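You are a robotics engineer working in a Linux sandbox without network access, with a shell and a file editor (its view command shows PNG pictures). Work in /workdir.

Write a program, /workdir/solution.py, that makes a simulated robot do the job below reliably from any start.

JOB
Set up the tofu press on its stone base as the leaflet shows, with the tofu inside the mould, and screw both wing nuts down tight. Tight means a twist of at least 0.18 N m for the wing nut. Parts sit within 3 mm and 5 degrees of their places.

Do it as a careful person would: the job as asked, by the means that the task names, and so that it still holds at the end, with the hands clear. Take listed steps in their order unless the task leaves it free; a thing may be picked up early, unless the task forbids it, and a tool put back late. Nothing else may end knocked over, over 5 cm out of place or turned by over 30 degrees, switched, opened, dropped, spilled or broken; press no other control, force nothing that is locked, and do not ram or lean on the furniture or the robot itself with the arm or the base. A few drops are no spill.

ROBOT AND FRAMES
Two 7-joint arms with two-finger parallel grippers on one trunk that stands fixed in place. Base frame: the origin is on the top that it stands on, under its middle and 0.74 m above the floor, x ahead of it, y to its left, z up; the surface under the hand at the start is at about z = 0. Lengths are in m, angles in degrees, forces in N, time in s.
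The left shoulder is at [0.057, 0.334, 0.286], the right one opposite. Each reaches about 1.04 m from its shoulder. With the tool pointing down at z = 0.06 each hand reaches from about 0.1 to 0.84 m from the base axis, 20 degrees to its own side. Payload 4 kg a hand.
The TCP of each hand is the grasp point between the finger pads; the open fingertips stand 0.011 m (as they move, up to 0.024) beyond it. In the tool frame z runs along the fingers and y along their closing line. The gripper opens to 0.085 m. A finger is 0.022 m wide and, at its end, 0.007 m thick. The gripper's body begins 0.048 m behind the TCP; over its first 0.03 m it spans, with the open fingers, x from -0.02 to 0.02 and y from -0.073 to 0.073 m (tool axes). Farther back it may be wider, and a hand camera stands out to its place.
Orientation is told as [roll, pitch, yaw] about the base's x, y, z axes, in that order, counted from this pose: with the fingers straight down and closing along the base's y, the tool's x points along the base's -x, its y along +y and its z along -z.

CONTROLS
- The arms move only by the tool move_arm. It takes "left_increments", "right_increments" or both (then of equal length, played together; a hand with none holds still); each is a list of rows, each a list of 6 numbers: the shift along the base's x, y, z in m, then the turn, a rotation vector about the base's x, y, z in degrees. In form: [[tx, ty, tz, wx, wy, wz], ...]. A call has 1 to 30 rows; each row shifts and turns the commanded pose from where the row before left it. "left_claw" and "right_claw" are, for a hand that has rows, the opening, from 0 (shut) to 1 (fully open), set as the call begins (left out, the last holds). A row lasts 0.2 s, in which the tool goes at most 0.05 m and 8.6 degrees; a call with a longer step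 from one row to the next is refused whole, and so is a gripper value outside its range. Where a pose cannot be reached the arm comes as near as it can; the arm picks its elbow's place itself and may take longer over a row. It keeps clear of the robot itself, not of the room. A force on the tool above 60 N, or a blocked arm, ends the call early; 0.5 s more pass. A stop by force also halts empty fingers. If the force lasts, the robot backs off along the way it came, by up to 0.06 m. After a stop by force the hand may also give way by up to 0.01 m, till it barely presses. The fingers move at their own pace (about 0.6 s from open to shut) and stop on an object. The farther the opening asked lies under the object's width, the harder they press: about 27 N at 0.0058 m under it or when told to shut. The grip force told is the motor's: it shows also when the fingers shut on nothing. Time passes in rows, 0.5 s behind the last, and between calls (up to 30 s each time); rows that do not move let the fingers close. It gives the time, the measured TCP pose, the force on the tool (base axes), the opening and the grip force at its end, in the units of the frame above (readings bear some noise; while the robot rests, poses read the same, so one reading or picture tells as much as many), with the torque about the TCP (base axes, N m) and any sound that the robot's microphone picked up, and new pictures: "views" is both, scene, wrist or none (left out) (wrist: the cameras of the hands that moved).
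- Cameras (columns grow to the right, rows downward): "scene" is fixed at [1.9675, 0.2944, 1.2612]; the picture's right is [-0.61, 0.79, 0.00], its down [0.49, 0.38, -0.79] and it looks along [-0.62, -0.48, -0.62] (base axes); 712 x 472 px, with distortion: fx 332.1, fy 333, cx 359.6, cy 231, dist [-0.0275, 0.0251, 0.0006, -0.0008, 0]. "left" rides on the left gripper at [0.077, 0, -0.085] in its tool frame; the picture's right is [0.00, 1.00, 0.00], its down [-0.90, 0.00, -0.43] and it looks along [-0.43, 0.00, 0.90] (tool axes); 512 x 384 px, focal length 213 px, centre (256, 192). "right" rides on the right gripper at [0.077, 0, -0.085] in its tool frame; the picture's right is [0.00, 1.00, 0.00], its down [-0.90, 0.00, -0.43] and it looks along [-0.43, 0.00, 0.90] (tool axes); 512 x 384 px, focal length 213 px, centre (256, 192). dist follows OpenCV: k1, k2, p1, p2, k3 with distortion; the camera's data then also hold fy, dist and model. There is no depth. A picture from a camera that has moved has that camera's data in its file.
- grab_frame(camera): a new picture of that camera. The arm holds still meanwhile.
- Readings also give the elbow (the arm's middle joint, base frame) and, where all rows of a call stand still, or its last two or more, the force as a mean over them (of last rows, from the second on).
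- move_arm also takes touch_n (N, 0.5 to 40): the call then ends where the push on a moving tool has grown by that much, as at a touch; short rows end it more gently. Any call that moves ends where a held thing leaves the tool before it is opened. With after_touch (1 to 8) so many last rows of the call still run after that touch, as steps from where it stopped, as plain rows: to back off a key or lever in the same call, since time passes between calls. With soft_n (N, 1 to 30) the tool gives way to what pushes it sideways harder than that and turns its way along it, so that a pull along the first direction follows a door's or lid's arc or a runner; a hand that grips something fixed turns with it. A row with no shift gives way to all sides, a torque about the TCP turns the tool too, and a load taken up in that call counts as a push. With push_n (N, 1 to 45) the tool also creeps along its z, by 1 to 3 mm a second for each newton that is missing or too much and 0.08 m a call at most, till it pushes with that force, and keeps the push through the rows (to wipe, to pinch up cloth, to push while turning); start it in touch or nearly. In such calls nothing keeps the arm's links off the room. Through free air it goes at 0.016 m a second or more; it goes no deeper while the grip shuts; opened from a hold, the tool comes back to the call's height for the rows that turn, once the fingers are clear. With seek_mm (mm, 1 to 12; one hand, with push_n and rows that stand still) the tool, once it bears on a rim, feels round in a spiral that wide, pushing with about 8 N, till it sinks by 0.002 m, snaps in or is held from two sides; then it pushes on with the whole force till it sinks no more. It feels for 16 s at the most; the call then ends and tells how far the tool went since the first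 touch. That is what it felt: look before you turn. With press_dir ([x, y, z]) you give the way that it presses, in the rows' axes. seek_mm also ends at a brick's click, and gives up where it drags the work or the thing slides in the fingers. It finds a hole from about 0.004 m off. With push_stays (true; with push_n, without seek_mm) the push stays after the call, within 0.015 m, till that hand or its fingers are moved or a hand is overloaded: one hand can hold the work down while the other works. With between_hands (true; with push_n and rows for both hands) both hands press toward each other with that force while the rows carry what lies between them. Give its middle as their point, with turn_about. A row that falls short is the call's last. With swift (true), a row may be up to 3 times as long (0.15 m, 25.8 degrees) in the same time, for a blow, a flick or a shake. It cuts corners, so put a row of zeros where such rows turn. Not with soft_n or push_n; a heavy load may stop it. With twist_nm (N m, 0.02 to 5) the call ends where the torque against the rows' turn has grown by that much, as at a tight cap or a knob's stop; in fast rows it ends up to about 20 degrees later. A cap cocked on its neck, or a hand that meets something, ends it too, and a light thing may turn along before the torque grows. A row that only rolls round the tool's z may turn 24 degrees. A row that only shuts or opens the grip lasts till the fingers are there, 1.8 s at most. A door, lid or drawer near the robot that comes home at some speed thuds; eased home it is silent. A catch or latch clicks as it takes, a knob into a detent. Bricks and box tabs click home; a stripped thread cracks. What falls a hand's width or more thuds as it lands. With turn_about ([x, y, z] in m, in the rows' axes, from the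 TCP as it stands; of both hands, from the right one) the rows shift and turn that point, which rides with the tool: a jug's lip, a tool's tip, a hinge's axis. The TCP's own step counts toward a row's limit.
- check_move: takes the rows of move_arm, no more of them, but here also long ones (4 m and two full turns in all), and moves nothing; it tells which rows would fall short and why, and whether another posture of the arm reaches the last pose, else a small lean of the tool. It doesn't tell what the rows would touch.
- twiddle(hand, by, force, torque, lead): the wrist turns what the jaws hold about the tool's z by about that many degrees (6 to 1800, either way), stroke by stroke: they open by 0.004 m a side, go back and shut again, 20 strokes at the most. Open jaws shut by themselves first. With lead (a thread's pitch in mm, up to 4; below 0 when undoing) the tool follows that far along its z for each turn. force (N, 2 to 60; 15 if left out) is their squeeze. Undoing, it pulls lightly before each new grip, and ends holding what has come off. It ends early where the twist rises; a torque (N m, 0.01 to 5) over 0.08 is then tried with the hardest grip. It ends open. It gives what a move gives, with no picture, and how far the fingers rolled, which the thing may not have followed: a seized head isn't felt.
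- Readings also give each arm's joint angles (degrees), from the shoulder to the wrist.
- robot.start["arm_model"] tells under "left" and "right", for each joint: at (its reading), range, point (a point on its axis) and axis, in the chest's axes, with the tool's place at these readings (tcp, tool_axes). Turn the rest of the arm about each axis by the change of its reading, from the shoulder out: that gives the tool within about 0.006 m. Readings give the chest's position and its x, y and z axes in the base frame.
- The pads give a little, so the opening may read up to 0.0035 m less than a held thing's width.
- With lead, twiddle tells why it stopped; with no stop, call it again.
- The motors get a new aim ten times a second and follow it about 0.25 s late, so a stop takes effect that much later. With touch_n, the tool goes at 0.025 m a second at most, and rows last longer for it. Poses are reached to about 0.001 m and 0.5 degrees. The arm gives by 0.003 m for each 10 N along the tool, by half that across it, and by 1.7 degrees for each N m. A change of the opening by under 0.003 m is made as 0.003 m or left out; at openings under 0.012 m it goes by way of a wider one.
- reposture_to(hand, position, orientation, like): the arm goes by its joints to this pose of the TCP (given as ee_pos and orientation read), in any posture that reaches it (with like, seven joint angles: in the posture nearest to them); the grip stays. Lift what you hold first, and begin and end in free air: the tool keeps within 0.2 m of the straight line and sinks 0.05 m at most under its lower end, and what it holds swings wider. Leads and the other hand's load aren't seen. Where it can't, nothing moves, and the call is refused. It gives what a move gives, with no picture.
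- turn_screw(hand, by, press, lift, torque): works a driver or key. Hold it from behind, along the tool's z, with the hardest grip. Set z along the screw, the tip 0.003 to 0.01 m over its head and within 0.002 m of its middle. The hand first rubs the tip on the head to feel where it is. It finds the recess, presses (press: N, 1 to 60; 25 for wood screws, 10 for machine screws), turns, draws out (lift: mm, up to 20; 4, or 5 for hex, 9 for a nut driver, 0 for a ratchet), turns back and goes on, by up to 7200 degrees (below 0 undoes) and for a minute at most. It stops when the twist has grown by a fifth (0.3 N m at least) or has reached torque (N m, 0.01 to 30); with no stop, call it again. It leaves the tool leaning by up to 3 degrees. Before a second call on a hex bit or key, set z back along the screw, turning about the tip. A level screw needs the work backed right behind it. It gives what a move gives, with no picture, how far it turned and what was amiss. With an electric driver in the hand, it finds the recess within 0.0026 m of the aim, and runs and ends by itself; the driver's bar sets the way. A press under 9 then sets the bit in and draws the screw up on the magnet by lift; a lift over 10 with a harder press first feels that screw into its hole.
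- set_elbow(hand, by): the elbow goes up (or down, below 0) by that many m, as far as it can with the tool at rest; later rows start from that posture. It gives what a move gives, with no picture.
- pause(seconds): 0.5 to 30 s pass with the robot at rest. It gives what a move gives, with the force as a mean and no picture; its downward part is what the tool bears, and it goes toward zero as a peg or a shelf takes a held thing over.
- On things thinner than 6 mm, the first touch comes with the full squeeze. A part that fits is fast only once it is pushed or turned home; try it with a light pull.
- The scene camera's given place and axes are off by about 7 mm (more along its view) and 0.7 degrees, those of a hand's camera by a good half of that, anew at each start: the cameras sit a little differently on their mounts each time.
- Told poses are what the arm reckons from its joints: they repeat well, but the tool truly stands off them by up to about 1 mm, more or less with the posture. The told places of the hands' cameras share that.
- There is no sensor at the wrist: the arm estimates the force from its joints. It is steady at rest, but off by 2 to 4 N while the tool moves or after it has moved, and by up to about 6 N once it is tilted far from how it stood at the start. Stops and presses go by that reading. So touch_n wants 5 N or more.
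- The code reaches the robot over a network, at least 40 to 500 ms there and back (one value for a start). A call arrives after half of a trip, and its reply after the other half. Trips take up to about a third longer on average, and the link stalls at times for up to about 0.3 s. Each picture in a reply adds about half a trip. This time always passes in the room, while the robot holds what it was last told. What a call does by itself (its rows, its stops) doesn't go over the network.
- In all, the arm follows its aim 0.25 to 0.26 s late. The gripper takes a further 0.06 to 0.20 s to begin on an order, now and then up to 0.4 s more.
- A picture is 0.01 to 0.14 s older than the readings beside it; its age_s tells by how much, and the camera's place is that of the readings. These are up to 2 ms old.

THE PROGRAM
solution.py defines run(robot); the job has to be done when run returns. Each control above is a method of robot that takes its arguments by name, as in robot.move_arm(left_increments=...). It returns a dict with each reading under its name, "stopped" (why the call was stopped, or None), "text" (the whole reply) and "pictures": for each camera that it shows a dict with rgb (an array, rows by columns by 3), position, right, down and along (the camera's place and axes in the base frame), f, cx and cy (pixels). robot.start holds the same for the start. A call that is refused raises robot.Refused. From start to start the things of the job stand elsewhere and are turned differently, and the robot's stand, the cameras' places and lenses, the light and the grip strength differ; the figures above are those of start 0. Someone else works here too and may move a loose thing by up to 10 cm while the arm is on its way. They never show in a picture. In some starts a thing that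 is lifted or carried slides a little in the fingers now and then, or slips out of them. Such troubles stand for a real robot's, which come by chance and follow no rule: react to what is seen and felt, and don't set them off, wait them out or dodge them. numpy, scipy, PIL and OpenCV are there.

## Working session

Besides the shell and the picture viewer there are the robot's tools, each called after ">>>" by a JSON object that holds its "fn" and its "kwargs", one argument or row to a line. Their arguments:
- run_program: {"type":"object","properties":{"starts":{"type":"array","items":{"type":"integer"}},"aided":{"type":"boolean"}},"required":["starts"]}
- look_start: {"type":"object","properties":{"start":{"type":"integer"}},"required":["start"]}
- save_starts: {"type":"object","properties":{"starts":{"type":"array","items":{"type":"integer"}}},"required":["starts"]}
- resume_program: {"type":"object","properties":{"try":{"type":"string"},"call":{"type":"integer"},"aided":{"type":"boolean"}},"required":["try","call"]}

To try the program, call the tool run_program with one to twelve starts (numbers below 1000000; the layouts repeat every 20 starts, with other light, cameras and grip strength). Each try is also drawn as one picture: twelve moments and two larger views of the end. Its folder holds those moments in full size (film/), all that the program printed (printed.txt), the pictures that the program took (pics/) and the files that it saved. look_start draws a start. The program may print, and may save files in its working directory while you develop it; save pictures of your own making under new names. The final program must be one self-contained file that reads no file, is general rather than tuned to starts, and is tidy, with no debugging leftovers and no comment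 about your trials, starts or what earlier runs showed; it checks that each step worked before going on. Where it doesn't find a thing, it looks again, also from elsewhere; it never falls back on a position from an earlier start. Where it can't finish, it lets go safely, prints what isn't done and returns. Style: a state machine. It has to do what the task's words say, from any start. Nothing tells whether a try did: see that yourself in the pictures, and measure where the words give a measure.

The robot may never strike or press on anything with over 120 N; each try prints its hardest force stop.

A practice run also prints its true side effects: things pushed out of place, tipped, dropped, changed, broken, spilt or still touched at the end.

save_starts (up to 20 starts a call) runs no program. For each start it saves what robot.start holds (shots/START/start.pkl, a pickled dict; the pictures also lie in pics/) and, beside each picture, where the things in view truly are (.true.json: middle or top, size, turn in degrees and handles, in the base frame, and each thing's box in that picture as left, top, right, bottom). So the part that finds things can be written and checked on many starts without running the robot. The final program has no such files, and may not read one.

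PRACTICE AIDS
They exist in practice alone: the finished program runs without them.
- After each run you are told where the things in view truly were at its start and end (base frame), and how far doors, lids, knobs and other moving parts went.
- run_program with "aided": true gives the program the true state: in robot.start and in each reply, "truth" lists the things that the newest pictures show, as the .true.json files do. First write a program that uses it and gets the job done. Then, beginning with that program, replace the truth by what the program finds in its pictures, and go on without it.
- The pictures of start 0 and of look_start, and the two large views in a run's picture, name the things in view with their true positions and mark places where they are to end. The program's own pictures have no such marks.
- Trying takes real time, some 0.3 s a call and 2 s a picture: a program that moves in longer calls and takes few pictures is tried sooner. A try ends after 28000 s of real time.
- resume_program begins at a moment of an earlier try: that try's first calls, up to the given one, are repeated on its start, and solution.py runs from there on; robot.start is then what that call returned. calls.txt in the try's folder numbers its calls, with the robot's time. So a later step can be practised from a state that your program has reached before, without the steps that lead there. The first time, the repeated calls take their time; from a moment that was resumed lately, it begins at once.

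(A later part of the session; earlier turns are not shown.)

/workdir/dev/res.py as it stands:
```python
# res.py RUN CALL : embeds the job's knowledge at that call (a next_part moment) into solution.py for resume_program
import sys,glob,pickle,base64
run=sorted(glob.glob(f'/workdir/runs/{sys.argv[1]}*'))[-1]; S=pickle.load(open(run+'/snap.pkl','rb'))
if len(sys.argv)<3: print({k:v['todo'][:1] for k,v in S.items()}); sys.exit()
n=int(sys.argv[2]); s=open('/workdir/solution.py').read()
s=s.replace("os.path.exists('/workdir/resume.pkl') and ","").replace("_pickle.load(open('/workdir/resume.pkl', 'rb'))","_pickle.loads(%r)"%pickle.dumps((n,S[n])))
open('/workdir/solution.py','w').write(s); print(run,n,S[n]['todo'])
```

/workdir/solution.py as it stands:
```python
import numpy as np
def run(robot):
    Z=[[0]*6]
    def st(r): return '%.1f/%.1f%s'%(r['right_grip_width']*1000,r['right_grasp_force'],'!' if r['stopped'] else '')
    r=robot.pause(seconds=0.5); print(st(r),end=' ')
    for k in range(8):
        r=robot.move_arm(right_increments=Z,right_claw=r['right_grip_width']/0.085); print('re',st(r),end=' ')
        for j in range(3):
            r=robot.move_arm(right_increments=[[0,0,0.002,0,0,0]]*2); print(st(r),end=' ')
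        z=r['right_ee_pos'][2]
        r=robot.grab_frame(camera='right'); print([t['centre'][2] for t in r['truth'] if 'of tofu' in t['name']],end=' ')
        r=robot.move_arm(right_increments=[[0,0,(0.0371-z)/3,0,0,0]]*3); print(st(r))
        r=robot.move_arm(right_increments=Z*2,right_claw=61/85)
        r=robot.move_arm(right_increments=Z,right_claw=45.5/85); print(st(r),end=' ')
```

```bash
cd /workdir; cat src/h_pilot.py src/g_parts.py
```

```text
# ---------------------------------------------------------------- choosing grips and ways

FIT, PUT_DOWN, PASS_ON = "fit", "put down", "pass on"
Move = namedtuple("Move", "arm grip goal purpose")
OVER_ALL_PARTS, OVER_ALL_THINGS = 0.085, 0.36
# The fingers point down at least this much when they take a part up or set it down.
STEEP = -0.65


def hands_apart(give, take):
    """Whether one hand can come to its grip on a part, and the other leave its own, without their touching."""
    giver, taker = hand_model(give.opening), hand_model(take.opening)
    high = pose(Z)
    return all(clearance(taker, high @ take.hand @ pose(-a * Z), [Thing("hand", high @ give.hand @ pose(-b * Z), giver)])
               > 3 * MM for a, b in ((0, 0), (0.02, 0), (0, 0.02)))


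class Pilot(Arm):
    """An arm that knows the table. It finds grips and ways such that its joints are at ease and nothing is hit."""

    def __init__(self, robot, name, bench):
        super().__init__(robot, name)
        self.bench = bench
        self.partner = None
        self.load = self.hold = None
        self.parking = pose((0.40, 0.46 * self.side, 0.30), hand_rotation(90 * self.side))

    @property
    def body(self):
        return Thing("hand", self.pose, hand_model(round(self.opening)))

    def is_clear(self, place, opening, margin):
        """Whether the hand at a pose, and its load, stay margin mm off all else."""
        movers = [(hand_model(round(opening)), place)] + ([(self.load.shape, place @ self.hold)] if self.load else [])
        return all(self.bench.is_free(*mover, margin, self.load, [self.partner.body]) for mover in movers)

    def ways(self, goal, opening):
        """Waypoints up from here, across at the lowest clear height and down to goal: straight, or by an easy spot."""
        lowest = max(self.pose[2, 3], goal[2, 3])
        if np.linalg.norm(goal[:2, 3] - self.pose[:2, 3]) > 0.03:
            below = apply(self.pose @ self.hold, self.load.shape.corners)[:, 2].min() if self.load else np.inf
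            lowest = max(lowest, OVER_ALL_PARTS + max(self.pose[2, 3] - below, 0.025))
        spot = pose((0.54, 0.3 * self.side, 0), self.pose[:3, :3])
        yaw = self.easy_yaw(spot) + (self.wrist_strain(self.pose) + self.wrist_strain(goal)) / 2
        for detour in ([], [spot], [pose(spot[:3, 3], hand_rotation(yaw))]):
            for height in np.arange(lowest, 0.5, 0.02):
                level = [shifted(place, Z * (height - place[2, 3])) for place in (self.pose, *detour, goal)]
                if all(self.is_clear(place, opening, 15) for place in self.route(level[1:], 0.025, 15, level[0])):
                    yield [*level, goal]
                    break

    def try_travel(self, goal, opening):
        """Goes to goal if there is a way that the arm can take. Returns whether there was."""
        for waypoints in self.ways(goal, opening or self.opening):
            if self.can_reach(waypoints):
                self.go(*waypoints, opening=opening, stride=0.02 if self.load else 0.035)
                return True
        return False

    def travel(self, goal, opening=None):
        remedies = [self.untangle, self.rise]
        while not self.try_travel(goal, opening):
            if not remedies:
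                raise Trouble(f"the {self.name} arm finds no way to its goal")
            remedies.pop()()

    def rise(self):
        """Goes up above all things as far as it can, and turns the fingers down on the way."""
        note("RISE", self.name, self.joints)
        top = pose((*self.pose[:2, 3], OVER_ALL_THINGS), hand_rotation(split_yaw(self.pose[:3, :3])[0]))
        clear = shifted(self.pose, min(OVER_ALL_THINGS - self.pose[2, 3], 0.08) * Z)
        self.play(rows_through(self.route([clear, top], 0.025)))

    def untangle(self):
        """Goes by the joints to the posture that has the most room to move."""
        note("UNTANGLE", self.name, self.joints)
        self.rise()
        for _ in range(4 if self.pose[2, 3] > OVER_ALL_THINGS - 0.1 else 0):
            with suppress(self.robot.Refused):
                return self.change_posture(shifted(self.parking, 0.08 * Z), [-20 * self.side, 9, 0, 90, 0, 80, 110])

    def let_go(self):
        """Sets its load down on whatever is below."""
        height = apply(self.pose @ self.hold, self.load.shape.corners)[:, 2].min()
        self.feel(shifted(self.pose, -height * Z), touch=5)
        self.set_opening(self.opening + 9)
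        self.load = None
        self.draw_back()

    def draw_back(self, distance=0.055):
        self.go(self.pose @ pose(-distance * Z), stride=0.01)

    def park(self):
        if np.linalg.norm(self.pose[:2, 3] - self.parking[:2, 3]) > 0.01:
            self.travel(self.parking, FULL_OPENING)
        if self.is_tangled:
            self.untangle()

    def watch_over(self, high, low, skip):
        """Goes to the best side view, after skip others, of the load that the partner lowers from high to low."""
        part, worker = self.partner.load, self.partner.body.shape
        hands = [Thing("hand", place, worker) for place in (high, twisted(high, twist_between(high, low) / 2), low)]
        points = apply(hands[1].pose @ self.partner.hold, part.shape.points[::1 + len(part.shape.points) // 100])
        target, options = points.mean(0), []
        for yaw, slant, roll, distance in product(range(0, 360, 20), (48, 62), (0, 90, -90), (0.2, 0.25, 0.3, 0.36)):
            place = viewing_pose(target, yaw, slant, distance, roll, 12)
            wrists = [apply(hand, -self.HAND * Z)[1] for hand in (place, high)]
            if (wrists[0] - wrists[1]) * self.side > 0.17 and min(self.slack(place), self.slack(shifted(place, 0.1 * Z))) > 20:
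                eye = apply(place, CAMERA[:3, 3])
                hidden = np.any([blocked(cover.shape.solids, *(apply(inverse(cover.pose), p) for p in (eye, points)), 0)
                                 for cover in [hands[1]] + self.bench.press], axis=0)
                options.append(((1 - hidden.mean()) * (abs(unit(eye - target) @ high[:3, 1]) + 0.2) / distance, place))
        free = (place for _, place in sorted(options, key=lambda option: -option[0])
                if all(self.bench.is_free(hand_model(FULL_OPENING), shifted(place, rise * Z), 24, part, hands)
                       for rise in (0, 0.05, 0.1, 0.15)))
        skipped = list(islice(free, skip))
        for place in chain(free, skipped):
            if self.try_travel(place, FULL_OPENING):
                note("spot", np.int32(place[:3, 3] * 1000), place[:3, 2])
                break

    def look_at(self, target, distance, angles):
        """Pictures of a target, each from about a (turn from the easiest yaw, slant) that the hand can take."""
        views = []
        for swing, slant in angles:
            yaw = self.easy_yaw(pose(target)) - self.side * swing
            options = (viewing_pose(target, yaw + dy, slant + ds, distance + dd)
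                       for dd in (0, 0.04, 0.08) for dy in (0, 25, -25, 50, -50) for ds in (0, 12, 24, -12))
            for place in options:
                if self.slack(place) > 10 and self.is_clear(place, FULL_OPENING, 17) and self.try_travel(place, FULL_OPENING):
                    views.append(self.look())
                    break
        if not views:
            raise Trouble(f"the {self.name} hand finds no place to look from")
        return views

    def strain(self, hand, lift=0):
        """A cost for the joints of lowering the hand to a pose by lift mm; infinite if they cannot."""
        slack = min(self.slack(shifted(hand, rise * MM * Z)) for rise in (0, lift))
        return 100 / slack if slack > 4 else np.inf

    def has_room(self, part, grip, place, lift, stop):
        hand = place @ grip.hand
        return all(self.bench.is_free(hand_model(grip.opening), shifted(hand, rise * MM * way_out(hand)), 0.8, part)
                   for rise in np.linspace(stop, lift, 4))

    def ways_to_lift(self, part):
        """(cost, grip) for the grips that can lift the part as it lies; from the far side, high over all else."""
        lift = 45 if part.centre[1] * self.side > -0.1 else 200
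        hands = [(grip, part.pose @ grip.hand) for grip in grips(part.kind)
                 if all(grip is not failed for failed in part.failed_grips)]
        costs = [(self.strain(hand, lift) + grip.cost / 2, grip) for grip, hand in hands if hand[2, 2] < STEEP]
        return [(cost, grip) for cost, grip in costs if cost < np.inf and self.has_room(part, grip, part.pose, 45, 0)]

    def ways_to_seat(self, part):
        """(cost, grip, the best goal for it) for the grips that can lower the part onto one of its seats."""
        goals, lift, found = self.fitting_goals(part.kind), FITS[part.kind].gates[0] + 30, []
        for grip in grips(part.kind):
            hands = [(goal @ grip.hand, goal) for goal in goals if (goal @ grip.hand)[2, 2] < STEEP]
            costs = [(self.strain(hand, lift) + gap(part.pose, goal)[1] / 90 + 20 * max(hand[1, 2] * self.side, 0), goal)
                     for hand, goal in hands if all(grip is not failed for failed in part.failed_grips)]
            for cost, goal in sorted(costs, key=lambda option: option[0])[:6]:
                if cost < np.inf and self.has_room(part, grip, goal, lift, grip.stop):
                    found.append((cost + grip.cost / 2, grip, goal))
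                    break
        return found

    def pairs(self, part, taker):
        """Grips of this arm on the part as it lies, each with a grip and a goal of the taker's, best first."""
        both = product(self.ways_to_lift(part), taker.ways_to_seat(part))
        return [(give, take, goal) for (_, give), (_, take, goal) in sorted(both, key=lambda p: p[0][0] + p[1][0])]

    def fitting_goals(self, kind):
        """The seats that this arm may aim at. Of two studs it leaves its partner the one in easier reach."""
        goals = [self.bench.base.pose @ seat for seat in seats(self.bench, kind)]
        if kind != "wing nut":
            return goals
        studs = np.array([goal[:3, 3] for goal in goals])
        reaches = np.maximum(np.linalg.norm(studs - self.shoulder, axis=1),
                             np.linalg.norm(studs[::-1] - self.partner.shoulder, axis=1))
        return [goal for goal, reach in zip(goals, reaches) if reach < reaches.min() + 0.01]

    def fit_alone(self, part):
        for give, take, goal in self.pairs(part, self):
            if give is take:
                return [Move(self, give, goal, FIT)]
        return None

    def fit_with_partner(self, part):
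        """This arm lifts the part and holds it out to the other, which takes it by a side that suits its seat."""
        for give, take, goal in self.pairs(part, self.partner)[:400]:
            if abs(give.hand[:3, 2] @ take.hand[:3, 2]) < 0.6 and hands_apart(give, take):
                meeting = self.meeting(part, give, take)
                if meeting is not None:
                    return [Move(self, give, meeting, PASS_ON), Move(self.partner, take, goal, FIT)]
        return None

    def move_aside(self, part):
        """Lifts a part by any grip that is free, to put it down where there is room for a better one."""
        for _, grip in sorted(self.ways_to_lift(part), key=lambda option: option[0])[:3]:
            place = self.spare_place(part, grip)
            if place is not None:
                return [Move(self, grip, place, PUT_DOWN)]
        return None

    def meeting(self, part, give, take):
        """A low pose of the part beside the press at which both hands, leaning apart, have it at ease."""
        down, across = (unit(take.hand[:3, 2] + sign * give.hand[:3, 2]) for sign in (1, -1))
        own_axes = np.c_[across, np.cross(down, across), down]
        axes = np.c_[self.side * Y, self.side * X, -Z]
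        options = []
        for swing, lean, pitch, x, y, z in product(range(-60, 61, 20), (-20, 0, 20), (0, 25), (0.44, 0.52, 0.6),
                                                   (0.1, 0.18, 0.26), (0.11, 0.17, 0.24)):
            rotation = turn(Z, swing) @ turn(Y, pitch) @ turn(X, lean) @ axes @ own_axes.T
            place = pose((x, y * self.side, z) - rotation @ part.shape.centre, rotation)
            cost = self.strain(place @ give.hand, 30) + max(self.partner.strain(place @ take.hand @ pose(-back * Z), 30)
                                                           for back in (0, 0.06))
            options.append((cost + 25 * z - 12 * y, place))
        for cost, place in sorted(options, key=lambda option: option[0]):
            movers = [(hand_model(grip.opening), place @ grip.hand @ pose(-back * Z))
                      for grip in (give, take) for back in (0, 0.06)] + [(part.shape, place)]
            if cost < np.inf and all(self.bench.is_free(*mover, 25, part) for mover in movers):
                return place
        return None

    def spare_place(self, part, grip):
        """A pose with room round it, in both arms' reach if may be, where the part can rest on its lowest face."""
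        upward = part.pose[2, :3]
        face = np.sign(upward) * (np.abs(upward) == np.abs(upward).max())
        rest = Rotation.align_vectors([Z], [part.pose[:3, :3] @ face])[0].as_matrix() @ part.pose[:3, :3]
        room, options = self.bench.elbow_room(part), []
        for x, y, swing in product(np.arange(0.36, 0.66, 0.02), np.arange(0.08, 0.46, 0.02), range(-90, 91, 15)):
            spot = x, y * self.side
            place = resting(part.kind, turn(Z, swing) @ rest, spot, self.bench.ground(spot))
            gap_all_round = min(room(apply(place, part.shape.points[::5])), 0.025)
            if gap_all_round > 0.006 and np.linalg.norm(part.centre[:2] - spot) > 0.03:
                far = max(np.linalg.norm(spot - self.partner.shoulder[:2]) - 0.62, 0)
                cost = self.strain(place @ grip.hand, 60) + 100 * far - 300 * gap_all_round + abs(swing) / 200
                options.append((cost, place))
        for cost, place in sorted(options, key=lambda option: option[0]):
            if (cost < np.inf and self.bench.is_free(part.shape, shifted(place, 3 * MM * Z), 2, part)
                    and self.has_room(part, grip, place, 45, grip.stop)):
                return place
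        return None

    def shove(self, part):
        """Start and end for the shut fingers to push a part along the ground, to where it has room and is in reach."""
        points, room, options = apply(part.pose, part.shape.points), self.bench.elbow_room(part), []
        outward = unit((part.centre - self.shoulder) * (1, 1, 0))
        for azimuth, height, lean in product(range(0, 360, 15), (4, 6.5, 10.5), (0, 14)):
            ahead, left, _ = turn(Z, azimuth).T
            gaps = [room(points + way * ahead) for way in (0.01, 0.02, 0.035)]
            cramped = max(0.3 - np.linalg.norm((part.centre + 0.035 * ahead - self.shoulder)[:2]), 0)
            tips = np.r_[part.centre[:2], points[:, 2].min() + height * MM]
            yaw = self.easy_yaw(pose(tips))
            rotation = turn(np.cross(Z, outward), lean) @ hand_rotation(yaw + wrap(azimuth + 90 - yaw, 180))
            behind = ((points - tips) @ ahead)[np.abs((points - tips) @ left) < 0.013].min()
            ends = [pose(tips + (behind + way) * ahead, rotation) @ pose(-finger_reach(0) * MM * Z)
                    for way in (-0.018, 0.006, 0.03)]
            if all(self.strain(end, 40) < 12 and self.bench.is_free(hand_model(0), end, 1.5, part) for end in ends):
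                options.append((sum(np.minimum(gaps, 0.04)) - 3 * cramped - (height + lean) * MM / 10, ends[::2]))
        if not options:
            raise Trouble("no grip is free")
        return max(options, key=lambda option: option[0])[1]


# ---------------------------------------------------------------- how each part is gripped and where it goes

ORDER = ["drain board", "tofu", "long board", "long board", "short board", "short board",
         "pressing board", "block", "crossbar", "wing nut", "wing nut"]

# gates: the heights above its seat at which a part enters a close fit; play: its sideways room there (mm).
Fit = namedtuple("Fit", "gates play")
FITS = {"drain board": Fit((6,), 1.5), "tofu": Fit((1,), 1.5), "long board": Fit((20, 12, 8), 1.0),
        "short board": Fit((60, 30), 0.7), "pressing board": Fit((16,), 1.3), "block": Fit((27,), 1.0),
        "crossbar": Fit((32, 8), 0.6), "wing nut": Fit((11,), 0.6)}

# hand: the hand's pose in the part's frame; width: between the pads (mm); opening: with which they come and go;
# stop: how far above its seat the part is let go, where the fingers reach below it.
Grip = namedtuple("Grip", "hand width opening cost stop")
TOFU_SQUEEZE = 6.5

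# Fingers this far apart (mm) meet a nut's wings this many degrees short of their line; a stroke's end for the wrist.
FORK, FORK_ANGLE, STROKE_END = 28, 43, 100
# A nut counts as tight at this twist (N m), far above what is asked, with its wings prying at the fingers so hard (N).
TIGHT, PRYING = 0.45, 10


def way_out(hand):
    """The steepest direction in which the pads can slide off what is between them."""
    return unit(Z - hand[:3, 1] * hand[2, 1])


def top_grips(tips, width, leans, yaws=(0, 180), frame=np.eye(3), cost=0, room=9, stop=0):
    """Grips from above (in a turned frame), best lean first, whose lowest corner is as deep as tips (mm)."""
    found = []
    for (rank, lean), yaw in product(enumerate(leans), yaws):
        rotation = frame @ hand_rotation(yaw, lean)
        middle = tips + frame[:, 2] * 11 * np.sin(np.radians(abs(lean))) - rotation[:, 2] * finger_reach(width)
        found.append(Grip(pose(middle * MM, rotation), width, round(width + room), cost + rank, stop))
    return found


def nut_grips():
    """From above by the wing tips, to screw it on; along its axis when it lies; by the tips when it rests on them."""
    found = top_grips((0, 0, 8), NUT_SPAN, (0,), (90, 270))
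    for side in SIGNS:
        for cost, roll, depth, leans in ((0, 0, 6, [0]), (2, 0, 4, [0]), (4, NUT_ROLL, 6.5, [0]),
                                         (6, -NUT_ROLL, 6.5, [0]), (7, 0, 7, [14, -14])):
            frame = turn(Z, roll) @ turn(X, -90 * side)
            found += top_grips(frame @ (0, 0, -depth) + (0, 0, 9.7), 19.4, leans, frame=frame, cost=cost)
        frame = turn(X, -NUT_PITCH * side)
        floor = (model("wing nut").corners @ frame[:, 2]).min() / MM
        found += top_grips(16.5 * Z + frame[:, 2] * (floor + 1.6 - 16.5 * frame[2, 2]), NUT_SPAN, (0,), (90, 270), frame, 9)
    return found


def side_grips(kind):
    """Grips on a part's box, from all sides and at all places along them, for when it lies awkwardly."""
    shape = model(kind)
    solids = shape.solids[:1] if kind == "pressing board" else shape.solids
    corners = np.vstack([solid.corners for solid in solids]) / MM
    middle, size = (corners.max(0) + corners.min(0)) / 2, np.ptp(corners, axis=0)
    found = []
    for (across, up), sign in product(permutations(np.eye(3), 2), SIGNS):
        frame = np.c_[np.cross(across, up * sign), across, up * sign]
        length, width, height = size @ np.abs(frame)
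        for offset in np.linspace(-1, 1, 1 + 2 * int(length / 32)) * max(length / 2 - 14, 0) * (length >= 32):
            tips = middle + frame @ (offset, 0, max(1.5 - height / 2, height / 2 - (26 if kind == "tofu" else 14)))
            if width < 70:
                found += top_grips(tips, width, (0,), frame=frame, cost=8 + abs(offset) / 8, room=7)
    return found


@cache
def grips(kind):
    if kind == "wing nut":
        return nut_grips()
    if kind == "block":
        frames = [turn(Z, yaw) @ LYING for yaw in range(0, 360, 20)]
        return usual_grips(kind) + [grip for frame in frames
                                    for grip in top_grips(frame @ (0, 0, -8) + 18 * Z, 36, (0,), frame=frame, cost=8)]
    return usual_grips(kind) + side_grips(kind)


def usual_grips(kind):
    all_round = range(0, 360, 30)
    if kind == "drain board":
        return [grip for side in SIGNS for offset, depth in ((0, 12.5), (0, 18), (25, 12.5), (-25, 12.5))
                for grip in top_grips((offset, 46.85 * side, depth), 13.7, (0, 10, -10), room=6,
                                      cost=depth - 12.5 + abs(offset) / 4)]
    if kind == "tofu":
        return top_grips((0, 0, 8), 52, (10, 20, 0, -15))
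    if kind == "long board":
        return top_grips((0, 0, 46.5), 10, (5, 12, -5, -12))
    if kind == "short board":
        return top_grips((0, 0, 46), 10, (5, 12, -5, -12, 18, -18))
    if kind == "pressing board":
        return top_grips((0, 0, 19), 15, (0, 10, -10, 20, -20), all_round)
    if kind == "block":
        return top_grips((0, 0, 12), 42, (0, 10, -10, 20, -20), all_round)
    return top_grips((0, 0, -4), 28, (10, 0), stop=4.5)


def seats(bench, kind):
    """The poses, in the base's frame, at which a part may end, judged by the parts that sit there already."""
    def on(below, x, y, z):
        return levelled(below, below[2, 3]) @ pose((x * MM, y * MM, z * MM))

    def middle(poses):
        return np.mean([place[:3, 3] for place in poses], axis=0)

    if kind == "drain board":
        places = [on(np.eye(4), 0, 0, RECESS_FLOOR)]
    elif kind == "tofu":
        places = [on(*bench.seated("drain board"), 0, 0, SLAT_TOP)]
    elif kind == "long board":
        places = [on(*bench.seated("drain board"), 0, 34 * side, PLATE_TOP) for side in SIGNS]
        for first in bench.seated(kind):
            taken, free = sorted(places, key=lambda place: gap(place, first)[0])
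            places = [shifted(free, np.clip(first[:3, 3] - taken[:3, 3], -0.5 * MM, 0.5 * MM) * (1, 1, 0))]
    elif kind == "short board":
        places = []
        for end in SIGNS:
            a, b = (apply(board, (0.055 * end * np.sign(board[0, 0]), 0, 0)) for board in bench.seated("long board"))
            across = 90 + np.clip(wrap(heading(b - a) - 90, 180), -0.7, 0.7)
            places.append(flat_pose(*(a + b) / 2, across))
        places = [place for place in places if all(gap(place, other)[0] > 0.02 for other in bench.seated(kind))]
    elif kind == "pressing board":
        sides, ends = bench.seated("long board"), bench.seated("short board")
        yaw = np.mean([wrap(heading(side[:3, 0]), 180) for side in sides])
        places = [flat_pose(middle(ends)[0], middle(sides)[1], bench.seated("tofu")[0][2, 3] + 36 * MM, yaw)]
    elif kind == "block":
        places = [on(*bench.seated("pressing board"), 0, 0, 10) @ flat_pose(0, 0, 0, yaw) for yaw in (0, 60, 120)]
    elif kind == "crossbar":
        places = [flat_pose(0, 0, max(bench.seated("block")[0][2, 3] + 36 * MM, SHOULDER * MM))]
    else:
        places = [flat_pose(STUD_X * MM * end, 0, (STUD_TOP - FITS[kind].gates[0]) * MM, yaw)
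                  for end in SIGNS for yaw in range(0, 180, 20)
                  if all(nut[0, 3] * end < 0 for nut in bench.seated(kind))]
    return [place @ flat_pose(0, 0, 0, yaw) for place in places for yaw in (0, 180)]


def misfit(part, goal):
    """How far the part's underside lies beside the goal's at its worst point, and how far above it at most (mm)."""
    heights = part.shape.corners @ goal[2, :3]
    corners = part.shape.corners[heights < heights.min() + MM]
    if part.kind in ("block", "wing nut"):
        corners = np.zeros((1, 3))
    error = (apply(part.pose, corners) - apply(goal, corners)) / MM
    return np.linalg.norm(error[:, :2], axis=1).max(), error[:, 2].max()
```

```bash
cd /workdir; cat src/e_arm.py src/f_bench.py
```

```text
# ---------------------------------------------------------------- the arms

class Trouble(Exception):
    """A step did not work as it should."""


class Lost(Trouble):
    """The part has to be searched for."""


class Displaced(Trouble):
    """The press has to be searched for."""


def hand_rotation(yaw, lean=0.0):
    """Fingers down, the hand leaning away from its camera's side by lean degrees."""
    return turn(Z, yaw) @ turn(Y, lean) @ TOOL_DOWN


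def split_yaw(rotation):
    """A hand's rotation as its yaw about the upright and the tilt that goes before it."""
    _, _, z, w = Rotation.from_matrix(rotation @ TOOL_DOWN).as_quat()
    yaw = np.degrees(2 * np.arctan2(z, w))
    return yaw, Rotation.from_matrix(turn(Z, -yaw) @ rotation @ TOOL_DOWN).as_rotvec()


def rows_through(poses):
    twists = [twist_between(a, b) for a, b in zip(poses, poses[1:])]
    return [[*map(float, twist[:3]), *map(float, np.degrees(twist[3:]))] for twist in twists]


class Arm:
    UPPER_ARM, FOREARM, HAND = 0.4208, 0.3143, 0.3095
    ROWS_PER_CALL = 30

    def __init__(self, robot, name):
        self.robot, self.name = robot, name
        self.side = 1 if name == "left" else -1
        self.shoulder = np.array([0.057, 0.334 * self.side, 0.286])
        self.mount = CAMERA
        self.outline_margin = 8 * MM
        self.grey = np.ones(3)
        self.offsets = [np.zeros(3)]
        self.read(robot.start)

    def read(self, reply):
        def value(key):
            return np.array(reply[f"{self.name}_{key}"], float)
        self.told = value("ee_pos")
        rotation = Rotation.from_euler("xyz", value("orientation"), degrees=True).as_matrix() @ TOOL_DOWN
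        self.pose = pose(self.told + np.median(self.offsets, axis=0), rotation)
        self.force, self.moment = value("ft_force"), value("moment")
        self.opening = float(np.clip(value("grip_width") / MM, 0, FULL_OPENING))
        self.squeeze = float(value("grasp_force"))
        swivel, *_, forearm_roll, pitch, hand_roll = value("joint angles")
        self.is_tangled = abs(swivel) > 75 or abs(forearm_roll) > 110 or pitch < 0
        self.joints = value("joint angles")  #DBG
        self.wrist_roll = hand_roll + forearm_roll * np.cos(np.radians(pitch))

    def look(self):
        """Takes a picture. The camera's told place is the steadier reading of where the hand is."""
        view = View(self.robot.grab_frame(camera=self.name)["pictures"][self.name], self)
        self.offsets = self.offsets[-8:] + [view.told[:3, 3] - self.told]
        self.pose = view.told
        return view

    def play(self, rows, opening=None, **options):
        """Runs rows, in as many calls as they need. Returns why they were cut short, or None."""
        if opening is not None:
            options[f"{self.name}_claw"] = float(np.clip(opening / FULL_OPENING, 0, 1))
        for first in range(0, len(rows), self.ROWS_PER_CALL):
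            options[f"{self.name}_increments"] = rows[first:first + self.ROWS_PER_CALL]
            reply = self.robot.move_arm(**options)
            self.read(reply)
            if reply["stopped"]:
                return reply["stopped"]
        return None

    def set_opening(self, opening):
        self.play([[0.0] * 6], opening)

    def easy_yaw(self, place):
        """The yaw at which the wrist is in the middle of its travel: the camera faces away from the shoulder."""
        return heading(place[:3, 3] - self.shoulder) + 180 * self.side

    def wrist_strain(self, place):
        return wrap(split_yaw(place[:3, :3])[0] - self.easy_yaw(place))

    def route(self, waypoints, stride=0.035, swing=7.0, start=None):
        """Poses a row apart from here through the waypoints, turning the way round that the wrist allows."""
        poses = [self.pose if start is None else start]
        yaw, tilt = split_yaw(poses[0][:3, :3])
        about = self.easy_yaw(poses[0])
        if gap(poses[0], self.pose)[1] < 5:
            about -= self.side * self.wrist_roll
        yaw = about + wrap(yaw - about)
        for goal in waypoints:
            origin, goal_tilt = poses[-1][:3, 3], split_yaw(goal[:3, :3])[1]
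            spin = self.easy_yaw(goal) + self.wrist_strain(goal) - yaw
            if gap(poses[-1], goal)[1] < 20:
                spin = wrap(spin)
            angle = abs(spin) + np.degrees(np.linalg.norm(goal_tilt - tilt))
            count = max(1, int(np.ceil(max(np.linalg.norm(goal[:3, 3] - origin) / stride, angle / swing))))
            for share in np.arange(1, count + 1) / count:
                leaning = Rotation.from_rotvec(tilt + share * (goal_tilt - tilt)).as_matrix()
                poses.append(pose(origin + share * (goal[:3, 3] - origin),
                                  turn(Z, yaw + share * spin) @ leaning @ TOOL_DOWN))
            yaw, tilt = yaw + spin, goal_tilt
        return poses

    def slack(self, place):
        """How many degrees the joints stay short of their ends at a pose of the hand, with the elbow up."""
        axis = place[:3, 2]
        wrist = place[:3, 3] - self.HAND * axis - self.shoulder
        distance = np.linalg.norm(wrist)
        bend = (distance ** 2 - self.UPPER_ARM ** 2 - self.FOREARM ** 2) / (2 * self.UPPER_ARM * self.FOREARM)
        if abs(bend) >= 1:
            return -90.0
        outward = wrist / distance
        along = (distance ** 2 + self.UPPER_ARM ** 2 - self.FOREARM ** 2) / (2 * distance)
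        elbow = along * outward + np.sqrt(self.UPPER_ARM ** 2 - along ** 2) * unit(Z - outward * outward[2])
        forearm = unit(wrist - elbow)
        sideways = unit(forearm - axis * (forearm @ axis))
        hinges = unit(np.cross([elbow, forearm], [forearm, axis]))
        cosines = bend, hinges[0] @ hinges[1], forearm @ axis, sideways @ place[:3, 0]
        bend, flip, pitch, roll = np.degrees(np.arccos(np.clip(cosines, -1, 1)))
        return min(2 * (145 - bend), bend - 10, 120 - flip, 117 - pitch, (165 - roll) / 2)

    def can_reach(self, waypoints):
        rows = rows_through(self.route(waypoints, stride=0.4, swing=60))[:self.ROWS_PER_CALL]
        return "fall short" not in self.robot.check_move(**{f"{self.name}_increments": rows})["text"]

    def go(self, *waypoints, opening=None, stride=0.035, swing=7.0):
        """Moves through free air, and checks that the hand got there. It makes up once for what is missing."""
        stopped = self.play(rows_through(self.route(waypoints, stride, swing)), opening)
        if ("left the tool" in stopped and len(waypoints) == 1) if stopped else not self.is_at(waypoints[-1]):
            stopped = self.play(rows_through(self.route(waypoints[-1:], stride, swing)))
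        if stopped or not self.is_at(waypoints[-1]):
            raise Trouble(f"the {self.name} hand did not reach its goal ({stopped or 'out of reach'})")

    def is_at(self, place):
        distance, angle = gap(self.pose, place)
        return distance < 6 * MM and angle < 3

    def change_posture(self, place, joints):
        angles = Rotation.from_matrix(place[:3, :3] @ TOOL_DOWN).as_euler("xyz", degrees=True)
        self.read(self.robot.reposture_to(hand=self.name, position=place[:3, 3].tolist(), orientation=angles.tolist(),
                                          like=joints))

    def feel(self, goal, touch=6.0, stride=0.004):
        """Moves slowly toward goal. Returns whether it met something on the way."""
        return self.play(rows_through(self.route([goal], stride, 3.0)), touch_n=touch) is not None

    def turn_about_z(self, degrees, twist, about=(0, 0)):
        """Turns about an upright that stands so far beside the TCP. Returns whether that twist (N m) came up."""
        axis = pose(self.pose[:3, 3] + (about[0], about[1], 0))
        angles = np.linspace(0, degrees, int(abs(degrees) / 3) + 2)
        poses = [axis @ flat_pose(0, 0, 0, angle) @ inverse(axis) @ self.pose for angle in angles]
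        return self.play(rows_through(poses), twist_nm=twist) is not None


def viewing_pose(target, yaw, slant, distance, roll=0, above=0):
    """The hand's pose whose camera sees target, above its axis by so many degrees, from slant degrees off upright."""
    sight = hand_rotation(yaw, CAMERA_TILT - slant) @ CAMERA[:3, :3] @ turn(Z, roll)
    return pose(target - distance * sight[:, 2], sight @ turn(X, -above)) @ inverse(CAMERA)


# ---------------------------------------------------------------- what is known of the table

Look = namedtuple("Look", "redness yellowness brightness")
ANY = (-9, 9)
GREY, WOOD = Look((-0.1, 0.12), (-0.15, 0.16), (0.5, 9)), Look((0.12, 0.6), (0.12, 0.7), ANY)
LOOKS = {"base": Look(ANY, ANY, ANY), "tofu": GREY, "leaflet": Look((-0.1, 0.2), (-0.15, 0.24), (0.7, 9)),
         "tray": Look(ANY, ANY, (0, 0.65))}

STANDS = {"long board": [("rack", 0)], "short board": [("rack", 0)], "crossbar": [("trestle", -70), ("trestle", 70)]}
LYING = turn(X, 90)
RESTS = {"wing nut": [LYING @ turn(Z, NUT_ROLL), LYING @ turn(Z, -NUT_ROLL), LYING, turn(X, NUT_PITCH), np.eye(3)]}
# By how much a part may have rolled over in a fall; the parts that are the same upside down.
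ROLLS = {"drain board": (0, 30), "long board": (0, 45, 90, 135, 180), "short board": (0, 45, 90, 135, 180),
         "pressing board": (0, 45, 90, 135, 180), "tofu": (0, 90), "block": (0, 90), "crossbar": (0, 90)}
REVERSIBLE = ("tofu", "block", "crossbar")


def resting(kind, rotation, spot, ground):
    """The pose at which a thing, turned so, lies on the ground with its middle over the spot."""
    shape = model(kind)
    middle = rotation @ shape.centre
    return pose((spot[0] - middle[0], spot[1] - middle[1], ground - (shape.corners @ rotation[2]).min()), rotation)


def rest_poses(kind, spot, ground, rests=None):
    """Poses over a spot in all the ways that the thing can be turned about the upright."""
    step = np.clip(np.degrees(4 * MM / model(kind).radius), 2, 12)
    poses = []
    for rest in rests or RESTS.get(kind, [np.eye(3)]):
        upright = abs(rest[2, 2]) > 0.99
        yaws = [0] if upright and kind == "block" else np.arange(0, 180 if upright or kind in REVERSIBLE else 360, step)
        poses += [resting(kind, turn(Z, yaw) @ rest, spot, ground) for yaw in yaws]
    return poses


def levelled(place, height):
    return flat_pose(*place[:2, 3], height, heading(place[:3, 0]))


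def looks_right(views, thing, scene):
    redness, yellowness, brightness = tint(views, thing, scene)
    if len(redness) < 5:
        return False
    if thing.kind == "wing nut":
        return np.mean(yellowness - 1.5 * redness > 0.3) > 0.2
    ranges = LOOKS.get(thing.kind, WOOD)
    return all(low < np.median(values) < high for values, (low, high) in zip((redness, yellowness, brightness), ranges))


def borne_out(kind):
    """The support above which a close picture counts as showing the thing. Shiny brass shows few of its edges."""
    return 0.4 if kind == "wing nut" else 0.55


def clearance(shape, place, things):
    """About the least gap between a shape and the things or the table; below 0 where they overlap."""
    points = apply(place, np.vstack([shape.points, shape.corners]))
    least = points[:, 2].min()
    for thing in things:
        near = points[np.linalg.norm(points - thing.centre, axis=1) < thing.shape.radius + 0.03]
        if len(near):
            theirs = apply(inverse(place) @ thing.pose, thing.shape.points[::1 + len(thing.shape.points) // 900])
            least = min(least, -thing.shape.depth(apply(inverse(thing.pose), near)).max(), -shape.depth(theirs).max())
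    return least


class Bench:
    """What has been found: furnishings, loose parts, the press (its base and what sits on it), places to avoid."""

    def __init__(self):
        self.furnishings, self.loose, self.press = [], [], []
        self.surroundings = {side: Thing("surroundings", pose((0.4, 0.6 * side, 0))) for side in SIGNS}
        self.stands = []

    @property
    def things(self):
        return self.furnishings + self.loose + self.press

    @property
    def keep_out(self):
        return [*self.surroundings.values(), *self.stands]

    @property
    def base(self):
        return self.press[0]

    def others(self, thing):
        return [other for other in self.things if other is not thing]

    def seated(self, kind):
        """Poses of the parts of a kind that sit on the base, in its frame."""
        return [inverse(self.base.pose) @ part.pose for part in self.press if part.kind == kind]

    def ground(self, spot):
        for tray in self.furnishings:
            if tray.kind == "tray" and tray.shape.depth(apply(inverse(tray.pose), [[*spot[:2], 2.5 * MM]]))[0] > 0:
                return TRAY_FLOOR * MM
        return 0.0

    def make_room(self, thing):
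        """Takes the table to be clear as far to the side as a thing lies, with room for a hand."""
        side = 1 if thing.centre[1] > 0 else -1
        zone, edge = self.surroundings[side], abs(thing.centre[1]) + (0.16 if thing.kind == "tray" else 0.08)
        zone.pose = pose((0.4, max(abs(zone.pose[1, 3]), edge + 0.2) * side, 0))

    def is_free(self, shape, place, margin, ignoring, besides=()):
        things = [thing for thing in [*self.things, *self.keep_out, *besides] if thing is not ignoring]
        return clearance(shape, place, things) > margin * MM

    def elbow_room(self, part):
        """A function that tells how far some points stay beside the nearest edge of anything but the part."""
        edges = np.vstack([apply(thing.pose, thing.shape.points) for thing in self.others(part) + self.keep_out])
        tree = cKDTree(edges[:, :2])
        return lambda points: tree.query(points[:, :2])[0].min()

    def detect(self, views, kind, poses, reach, count=4, tumbled=False):
        """Searches the views for a thing not yet known. Returns (support, thing) for the likely finds, best first."""
        things = [Thing(kind, place) for place in search(views, model(kind), poses, reach, count, self.things)]
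        for thing in things if tumbled else []:
            settle(views, thing, self.things)
        return self.weigh(views, things, tumbled)

    def weigh(self, views, things, tumbled):
        """Fits roughly placed things to the views. Returns (support, thing) for those that may be so, best first."""
        finds, tilt = [], 5 if tumbled else 0.5
        for thing in things:
            fit(views, [Body([thing], (5, 5, 3), (tilt, tilt, 5))], self.things, view_play=RIGID)
            if looks_right(views, thing, self.things) and not (tumbled and self.is_taken(thing)):
                finds.append((support(views, thing, self.things), thing))
        return sorted(finds, key=lambda find: -find[0])

    def is_taken(self, thing):
        """Whether much of a thing would lie inside other things or under the table."""
        core = apply(thing.pose, thing.shape.core)
        inside = [other.shape.depth(apply(inverse(other.pose), core)) > MM for other in self.others(thing)]
        return np.any(inside + [core[:, 2] < -MM], axis=0).mean() > 0.15

    def find_stray(self, views, kind, spot, reach):
        """Searches around a spot for a part that was moved or fell, however it lies and whatever it lies on."""
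        rests = RESTS.get(kind) or [turn(X, roll) for roll in ROLLS[kind]]
        finds = self.weigh(views, [Thing(kind, self.base.pose @ seat) for seat in seats(self, kind)[:4]], True)
        for ground in (0.005, 0.025, 0.05, 0.075, 0.1, 0.125):
            for rest in rests:
                finds += self.detect(views, kind, rest_poses(kind, spot, ground, [rest]), reach, 2, tumbled=True)
                share, part = max(finds, key=lambda find: find[0], default=(0, None))
                note("   stray", ground, share, part and part.centre * 1000, part and part.pose[2, :3], part and TRUTH(views[-1], part))
            if share > borne_out(kind) + 0.2:
                break
        if share > borne_out(kind) - 0.05:
            if kind in REVERSIBLE and part.pose[2, 2] < 0:
                middle = pose(part.shape.centre)
                part.pose = part.pose @ middle @ pose(rotation=turn(X, 180)) @ inverse(middle)
            self.loose.append(part)
            return part
        return None

    def press_body(self, mm=2.0, degrees=0.5):
        return Body(self.press, (mm, mm, 0.7), (0.08, 0.08, degrees), expected=levelled(self.base.pose, 0))

    def nudge_press(self, view, scene, riders=()):
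        """Shifts the press, and the riders with it, to where a view shows it within a few mm."""
        Body([*self.press, *riders], 1, 1).move(np.r_[likely_shifts(view, self.press, scene)[0], 0, 0, 0])

    def shows_press(self, views, scene):
        """Whether the views bear out the press at its place, by the three of its parts that they show best."""
        return np.mean(sorted(support(views, thing, scene) for thing in self.press)[-3:]) > 0.54

    def follow_press(self, views):
        """Finds the press anew near its last place. Returns whether the views bear it out."""
        poses = [levelled(self.base.pose, 0) @ flat_pose(0, 0, 0, swing) for swing in np.arange(-90, 90, 1.5)]
        before = self.base.pose
        self.press_body().move(twist_between(before, search(views, self.base.shape, poses, 0.13)[0]))
        fit(views, [self.press_body(5, 3)], self.things, reaches=(5, 4, 3, 3, 2, 2))
        if self.shows_press(views, self.things):
            return True
        self.press_body().move(twist_between(self.base.pose, before))
        return False
```

```bash
cd /workdir; cat dev/ed.py; cat dev/off.py; cat s n d X; ls runs | tail -20
```

```text
import os
def _p(p): return p if os.path.exists(p) else f'/workdir/src/{p}.py'
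def sub(path, old, new):
    path=_p(path); s=open(path).read(); assert s.count(old)==1,(path,old,s.count(old)); open(path,'w').write(s.replace(old,new))
def between(path, a, b, new):
    path=_p(path); s=open(path).read(); i=s.index(a); j=s.index(b,i) if b else len(s); open(path,'w').write(s[:i]+new+s[j:])
# offline harness: job=snapshot(run, call) with a kinematic fake robot (no vision)
exec(open('/workdir/dev/lib.py').read())
import builtins
QUIET=[0]
def note(*a):
    if not QUIET[0]: print(*a)
def record(*a): pass
class Fake:
    class Refused(Exception): pass
    def __init__(s): s.start=pickle.load(open('/workdir/shots/0/start.pkl','rb'))
    def check_move(s,**k): return {'text':''}
def fake_go(self,*w,opening=None,**k):
    self.pose=w[-1]; self.wrist_roll=-self.side*self.wrist_strain(self.pose)
    if opening is not None: self.opening=opening
Arm.go=fake_go
def snapshot(run,call=None):
    run=sorted(glob.glob(f'/workdir/runs/{run}'))[-1]; S=pickle.load(open(run+'/snap.pkl','rb'))
    if call is None: return S
    n=max(k for k in S if k<=call); return restore(S[n])
def restore(s):
    j=Job(Fake()); j.todo=list(s['todo']); j.arm=j.arms[s['arm']]; j.uncalibrated=[]
    for k,L in s['bench'].items(): setattr(j.bench,k,[Thing(*t) for t in L])
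    for a in j.arms: a.go(a.parking,opening=85); a.is_tangled=False
    return j
def choose(j):
    j.next_part(); QUIET[0]+=1; j.plan(); QUIET[0]-=1
    return j.moves
def hover(j):
    m=j.moves[-1]; j.moves=[m]; j.arm=m.arm; a=m.arm; a.load=j.part; a.hold=inverse(m.grip.hand); a.opening=m.grip.width
    a.go(j.hand_for(FITS[j.part.kind].gates[0]+24)); j.part.pose=a.pose@a.hold; a.partner.go(a.partner.parking,opening=85); return a
#!/bin/bash
# ./s RUN : one-line summaries of troubles per start
for d in $(ls -d /workdir/runs/$1_* | sort -V); do echo "== $(basename $d) $(grep -ac INSPECT $d/notes.txt) insp, $(grep -ac check: $d/notes.txt) chk, $(grep -ac UNTANGLE $d/notes.txt) unt, $(grep -ac RISE $d/notes.txt) rise, $(grep -ac ' slides ' $d/notes.txt) slid, $(grep -ac ' nudge ' $d/notes.txt) nudge, blocked: $(awk '/^ *[0-9]+ lower/{k=$3$4} /BLOCKED/{gsub(/[^a-z]/,"",k); printf "%s:%d ",substr(k,1,5),$3}' $d/notes.txt) $(grep -a -c 'finish' $d/notes.txt) fin"; grep -aE "PRINT|SOUND|DROPPED|Error" $d/notes.txt | sed -E 's/ +/ /g; s/PRINT //' | cut -c1-${2:-110} | head -${3:-8}; grep -a -A22 Traceback $d/printed.txt | tail -3; done
#!/bin/bash
# ./n run [from to] [grep -v pattern]: compact notes
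d=$(ls -d /workdir/runs/$1* | tail -1)
awk -v a=${2:-0} -v b=${3:-99999} '$1+0>=a && $1+0<=b' $d/notes.txt | sed -E "s/ +/ /g; s/\[ /[/g; s/ \]/]/g; s/\['//; s/'\]//" | grep -Ev "${4:-^$}" | cut -c1-170
#!/bin/bash
# ./d SEED 'kind','kind' : dbg build that drops those parts once
cd /workdir; (echo; echo "DROP_SEED=$1; DROP_KINDS=[$2]"; cat dev/drop.py) > /tmp/drop_.py; ./build.sh dbg /tmp/drop_.py
next_part|carry|release|inspect |plan [a-z]|pick [a-z]|examine [a-z]|recover|screw|try_again|lower 
035_start44
035_start45
035_start6
035_start8
036_start6
037_start16
037_start26
037_start40
037_start41
037_start62
037_start64
037_start65
037_start67
038_start16
039_start16
040_start16
041_start16
042_start16
043_start16
044_start16
```

```bash
cd /workdir; ./n 037_start64 770 860 "$(cat X)|stray|stroke|slides|twists" | cut -c1-220 | head -60
```

```text
 785 stop: stopped in row 25 (right hand): the torque grew by the amount asked; the commanded pose is now the measured one
 792 stop: stopped in row 4 (right hand): the held thing left the tool; the commanded pose is now the measured one
 802 INSPECT wing nut 0.34 [0.49 -0.72 -0.32] [-0.96 -1.92 -0.3] T[-1 1 0]/0
 808 examine 0.50 [234.79 -358.61 7.31] [0.28 0.96 0.02] T[-1 2 2]/90
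 808 nudge wing nut
 808 PRINT wing nut: no grip is free
 814 examine 0.55 [234.7 -358.25 6.47] [0.32 0.95 -0.01] T[-1 1 3]/90
 814 nudge wing nut
 814 PRINT wing nut: no grip is free
 820 examine 0.52 [234.67 -358.19 6.63] [0.31 0.95 -0.01] T[-1 1 2]/90
 820 nudge wing nut
 820 PRINT wing nut: no grip is free
 826 examine 0.56 [234.54 -358.21 6.39] [0.31 0.95 0.01] T[-1 1 3]/90
 826 nudge wing nut
 826 PRINT wing nut: no grip is free
 832 examine 0.54 [234.65 -358.56 6.36] [0.3 0.95 -0.] T[-1 2 3]/90
 832 nudge wing nut
 832 PRINT wing nut: no grip is free
 838 examine 0.53 [234.28 -358.61 6.13] [0.31 0.95 0.01] T[0 2 3]/90
 838 nudge wing nut
 838 PRINT wing nut: no grip is free
 844 examine 0.58 [234.61 -358.43 6.35] [0.31 0.95 0.01] T[-1 1 3]/90
 844 nudge wing nut
 844 PRINT wing nut: no grip is free
 850 examine 0.57 [234.56 -358.31 6.41] [0.31 0.95 0.02] T[-1 1 3]/90
 850 nudge wing nut
 850 PRINT wing nut: no grip is free
 856 examine 0.53 [234.59 -358.59 6.56] [0.3 0.95 -0.] T[-1 2 2]/90
 856 nudge wing nut
 856 PRINT wing nut: no grip is free
 856 finish wing nut
 858 PRINT Not done: wing nut.
 858 cpu 166.44 MB 162.64
```

```bash
cd /workdir; grep -aE "wing nut" runs/037_start64/notes.txt | sed -E 's/ +/ /g' | cut -c1-170 | head -40; python dev/res.py 037_start64; ls runs/037_start64; ls runs/037_start64/film | head -20
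```

```text
 29 wing nut [(0.55)] [ 260.69 -298.9 10.63]
 58 wing nut [(0.71), (0.16)] [340.29 160.12 12.97]
 629 next_part ['wing nut']
 629 examine ['wing nut']
 635 plan ['wing nut']
 635 nudge ['wing nut']
 641 examine ['wing nut']
 647 plan ['wing nut']
 647 pick ['wing nut']
 656 carry ['wing nut']
 658 take_over ['wing nut']
 671 carry ['wing nut']
 676 lower ['wing nut']
 693 start_thread ['wing nut']
 699 screw ['wing nut']
 704 screw ['wing nut']
 711 screw ['wing nut']
 718 screw ['wing nut']
 725 screw ['wing nut']
 732 screw ['wing nut']
 739 screw ['wing nut']
 746 screw ['wing nut']
 753 screw ['wing nut']
 760 screw ['wing nut']
 767 screw ['wing nut']
 774 screw ['wing nut']
 781 screw ['wing nut']
 794 release ['wing nut']
 796 next_part ['wing nut']
 796 inspect ['wing nut']
 802 INSPECT wing nut 0.34 [ 0.49 -0.72 -0.32] [-0.96 -1.92 -0.3 ] T[-1 1 0]/0
 802 next_part ['wing nut']
 802 examine ['wing nut']
 808 plan ['wing nut']
 808 nudge ['wing nut']
 808 PRINT wing nut: no grip is free
 808 recover ['wing nut']
 808 next_part ['wing nut']
 808 examine ['wing nut']
 814 plan ['wing nut']
{0: ['drain board'], 29: ['drain board'], 58: ['drain board'], 108: ['tofu'], 153: ['long board'], 224: ['long board'], 287: ['short board'], 363: ['short board'], 442: ['pressing board'], 492: ['block'], 546: ['crossbar'], 629: ['wing nut'], 802: ['wing nut'], 808: ['wing nut'], 814: ['wing nut'], 820: ['wing nut'], 826: ['wing nut'], 832: ['wing nut'], 838: ['wing nut'], 844: ['wing nut'], 850: ['wing nut'], 856: ['wing nut']}
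calls.txt
film
film.png
log.pkl
notes.txt
pics
printed.txt
snap.pkl
solution.py
00_0s.png
01_42s.png
02_117s.png
03_170s.png
04_240s.png
05_344s.png
06_538s.png
07_742s.png
08_918s.png
09_1074s.png
10_1335s.png
11_1500s.png
```

```bash
cd /workdir; python dev/show.py 037_start64 805 807 >/dev/null; cat dev/dbg.py
```

```text
import pickle as _pickle, time as _time
np.set_printoptions(precision=2, suppress=True, linewidth=200)
import os, copy
_LOG, _OUT, _ROBOT, _JOB, _SNAP = [], [], [], [], {}
def _snap():
    j = _JOB[0]; b = j.bench
    _SNAP[_ROBOT[0].n] = copy.deepcopy(dict(todo=j.todo, arm=j.arms.index(j.arm), arms=[(a.mount, a.grey, a.offsets) for a in j.arms],
        bench={k: [(t.kind, t.pose) for t in getattr(b, k)] for k in ('furnishings', 'loose', 'press', 'stands')}))
def _restore(j, spy):
    n, s = _pickle.load(open('/workdir/resume.pkl', 'rb')); spy.n = n
    j.todo = s['todo']; j.arm = j.arms[s['arm']]; j.uncalibrated = []
    for a, (a.mount, a.grey, a.offsets) in zip(j.arms, s['arms']): a.outline_margin = 1.5 * MM
    for k, L in s['bench'].items(): setattr(j.bench, k.replace('keep_out','stands'), [Thing(*t) for t in L if t[0] != 'surroundings'])
    for t in j.bench.things: j.bench.make_room(t)
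def note(*a):
    if a[0] == 'next_part' and _JOB[0].placed is None: _snap()
    with open('notes.txt', 'a') as f: f.write('%4d ' % _ROBOT[0].n + ' '.join('%.2f' % x if isinstance(x, float) else str(x) for x in a).replace('np.float64','') + '\n')
def record(view, things):
    _LOG.append(dict(n=view.n, hand=view.arm.name, camera=view.camera, told=view.told, error=view.error, mount=view.arm.mount, things=[(t.kind, t.pose.copy()) for t in things]))
_NAMES={'stone press base':'base','drain board':'drain board','block of tofu':'tofu','pressing board':'pressing board','round pressure block':'block','press crossbar':'crossbar','long mould board':'long board','short mould board':'short board','wing nut':'wing nut'}
def TRUTH(view, part):
    T = [t for t in (_ROBOT[0].pics[view.n][2] or []) if _NAMES.get(t['name']) == part.kind]
    if not T: return ''
    t = min(T, key=lambda t: np.linalg.norm(t['centre'] - part.centre))
    return 'T%s/%d' % (np.int32(np.round((t['centre'] - part.centre) * 1000)), t['tilt'])
class _Spy:
    def __init__(s, robot):
        s.r = robot; s.Refused = robot.Refused; s.start = robot.start; s.n = 0; s.pics = {}; s.last = robot.start
    def __getattr__(s, name):
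        def call(**k):
            s.n += 1
            o = getattr(s.r, name)(**k)
            if name == 'grab_frame':
                s.pics[s.n] = (k['camera'], {a: b for a, b in o['pictures'][k['camera']].items() if a != 'rgb'}, o.get('truth'), {a: b for a, b in s.last.items() if a not in ('pictures', 'text', 'arm_model', 'truth')})
            elif name == 'check_move':
                if 'short' in o['text']: note('   check:', o['text'][:200])
            else:
                s.last = o
                if o['stopped'] and 'as much as was asked' not in o['stopped']: note('   stop:', o['stopped'])
                for line in o['text'].split('\n'):
                    if 'sound' in line or 'heard' in line: note('   SOUND', line)
            return o
        return call
_init = View.__init__
def _view_init(self, picture, arm):
    _init(self, picture, arm); self.n = _ROBOT[0].n
View.__init__ = _view_init
_print = print
def print(*a):
    note('PRINT', *a); _print(_ROBOT[0].n, *a)
_run = run
def run(robot):
    spy = _Spy(robot); _ROBOT[:] = [spy]; t0 = _time.process_time()
    try:
        _JOB.append(Job(spy))
        if os.path.exists('/workdir/resume.pkl') and robot.start['time'] > 1:
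            _restore(_JOB[0], spy)
        _JOB[0].run()
    finally:
        note('cpu', _time.process_time() - t0, 'MB', __import__('resource').getrusage(0).ru_maxrss / 1e3)
        _pickle.dump((spy.pics, _LOG), open('log.pkl', 'wb')); _pickle.dump(_SNAP, open('snap.pkl', 'wb'))
```

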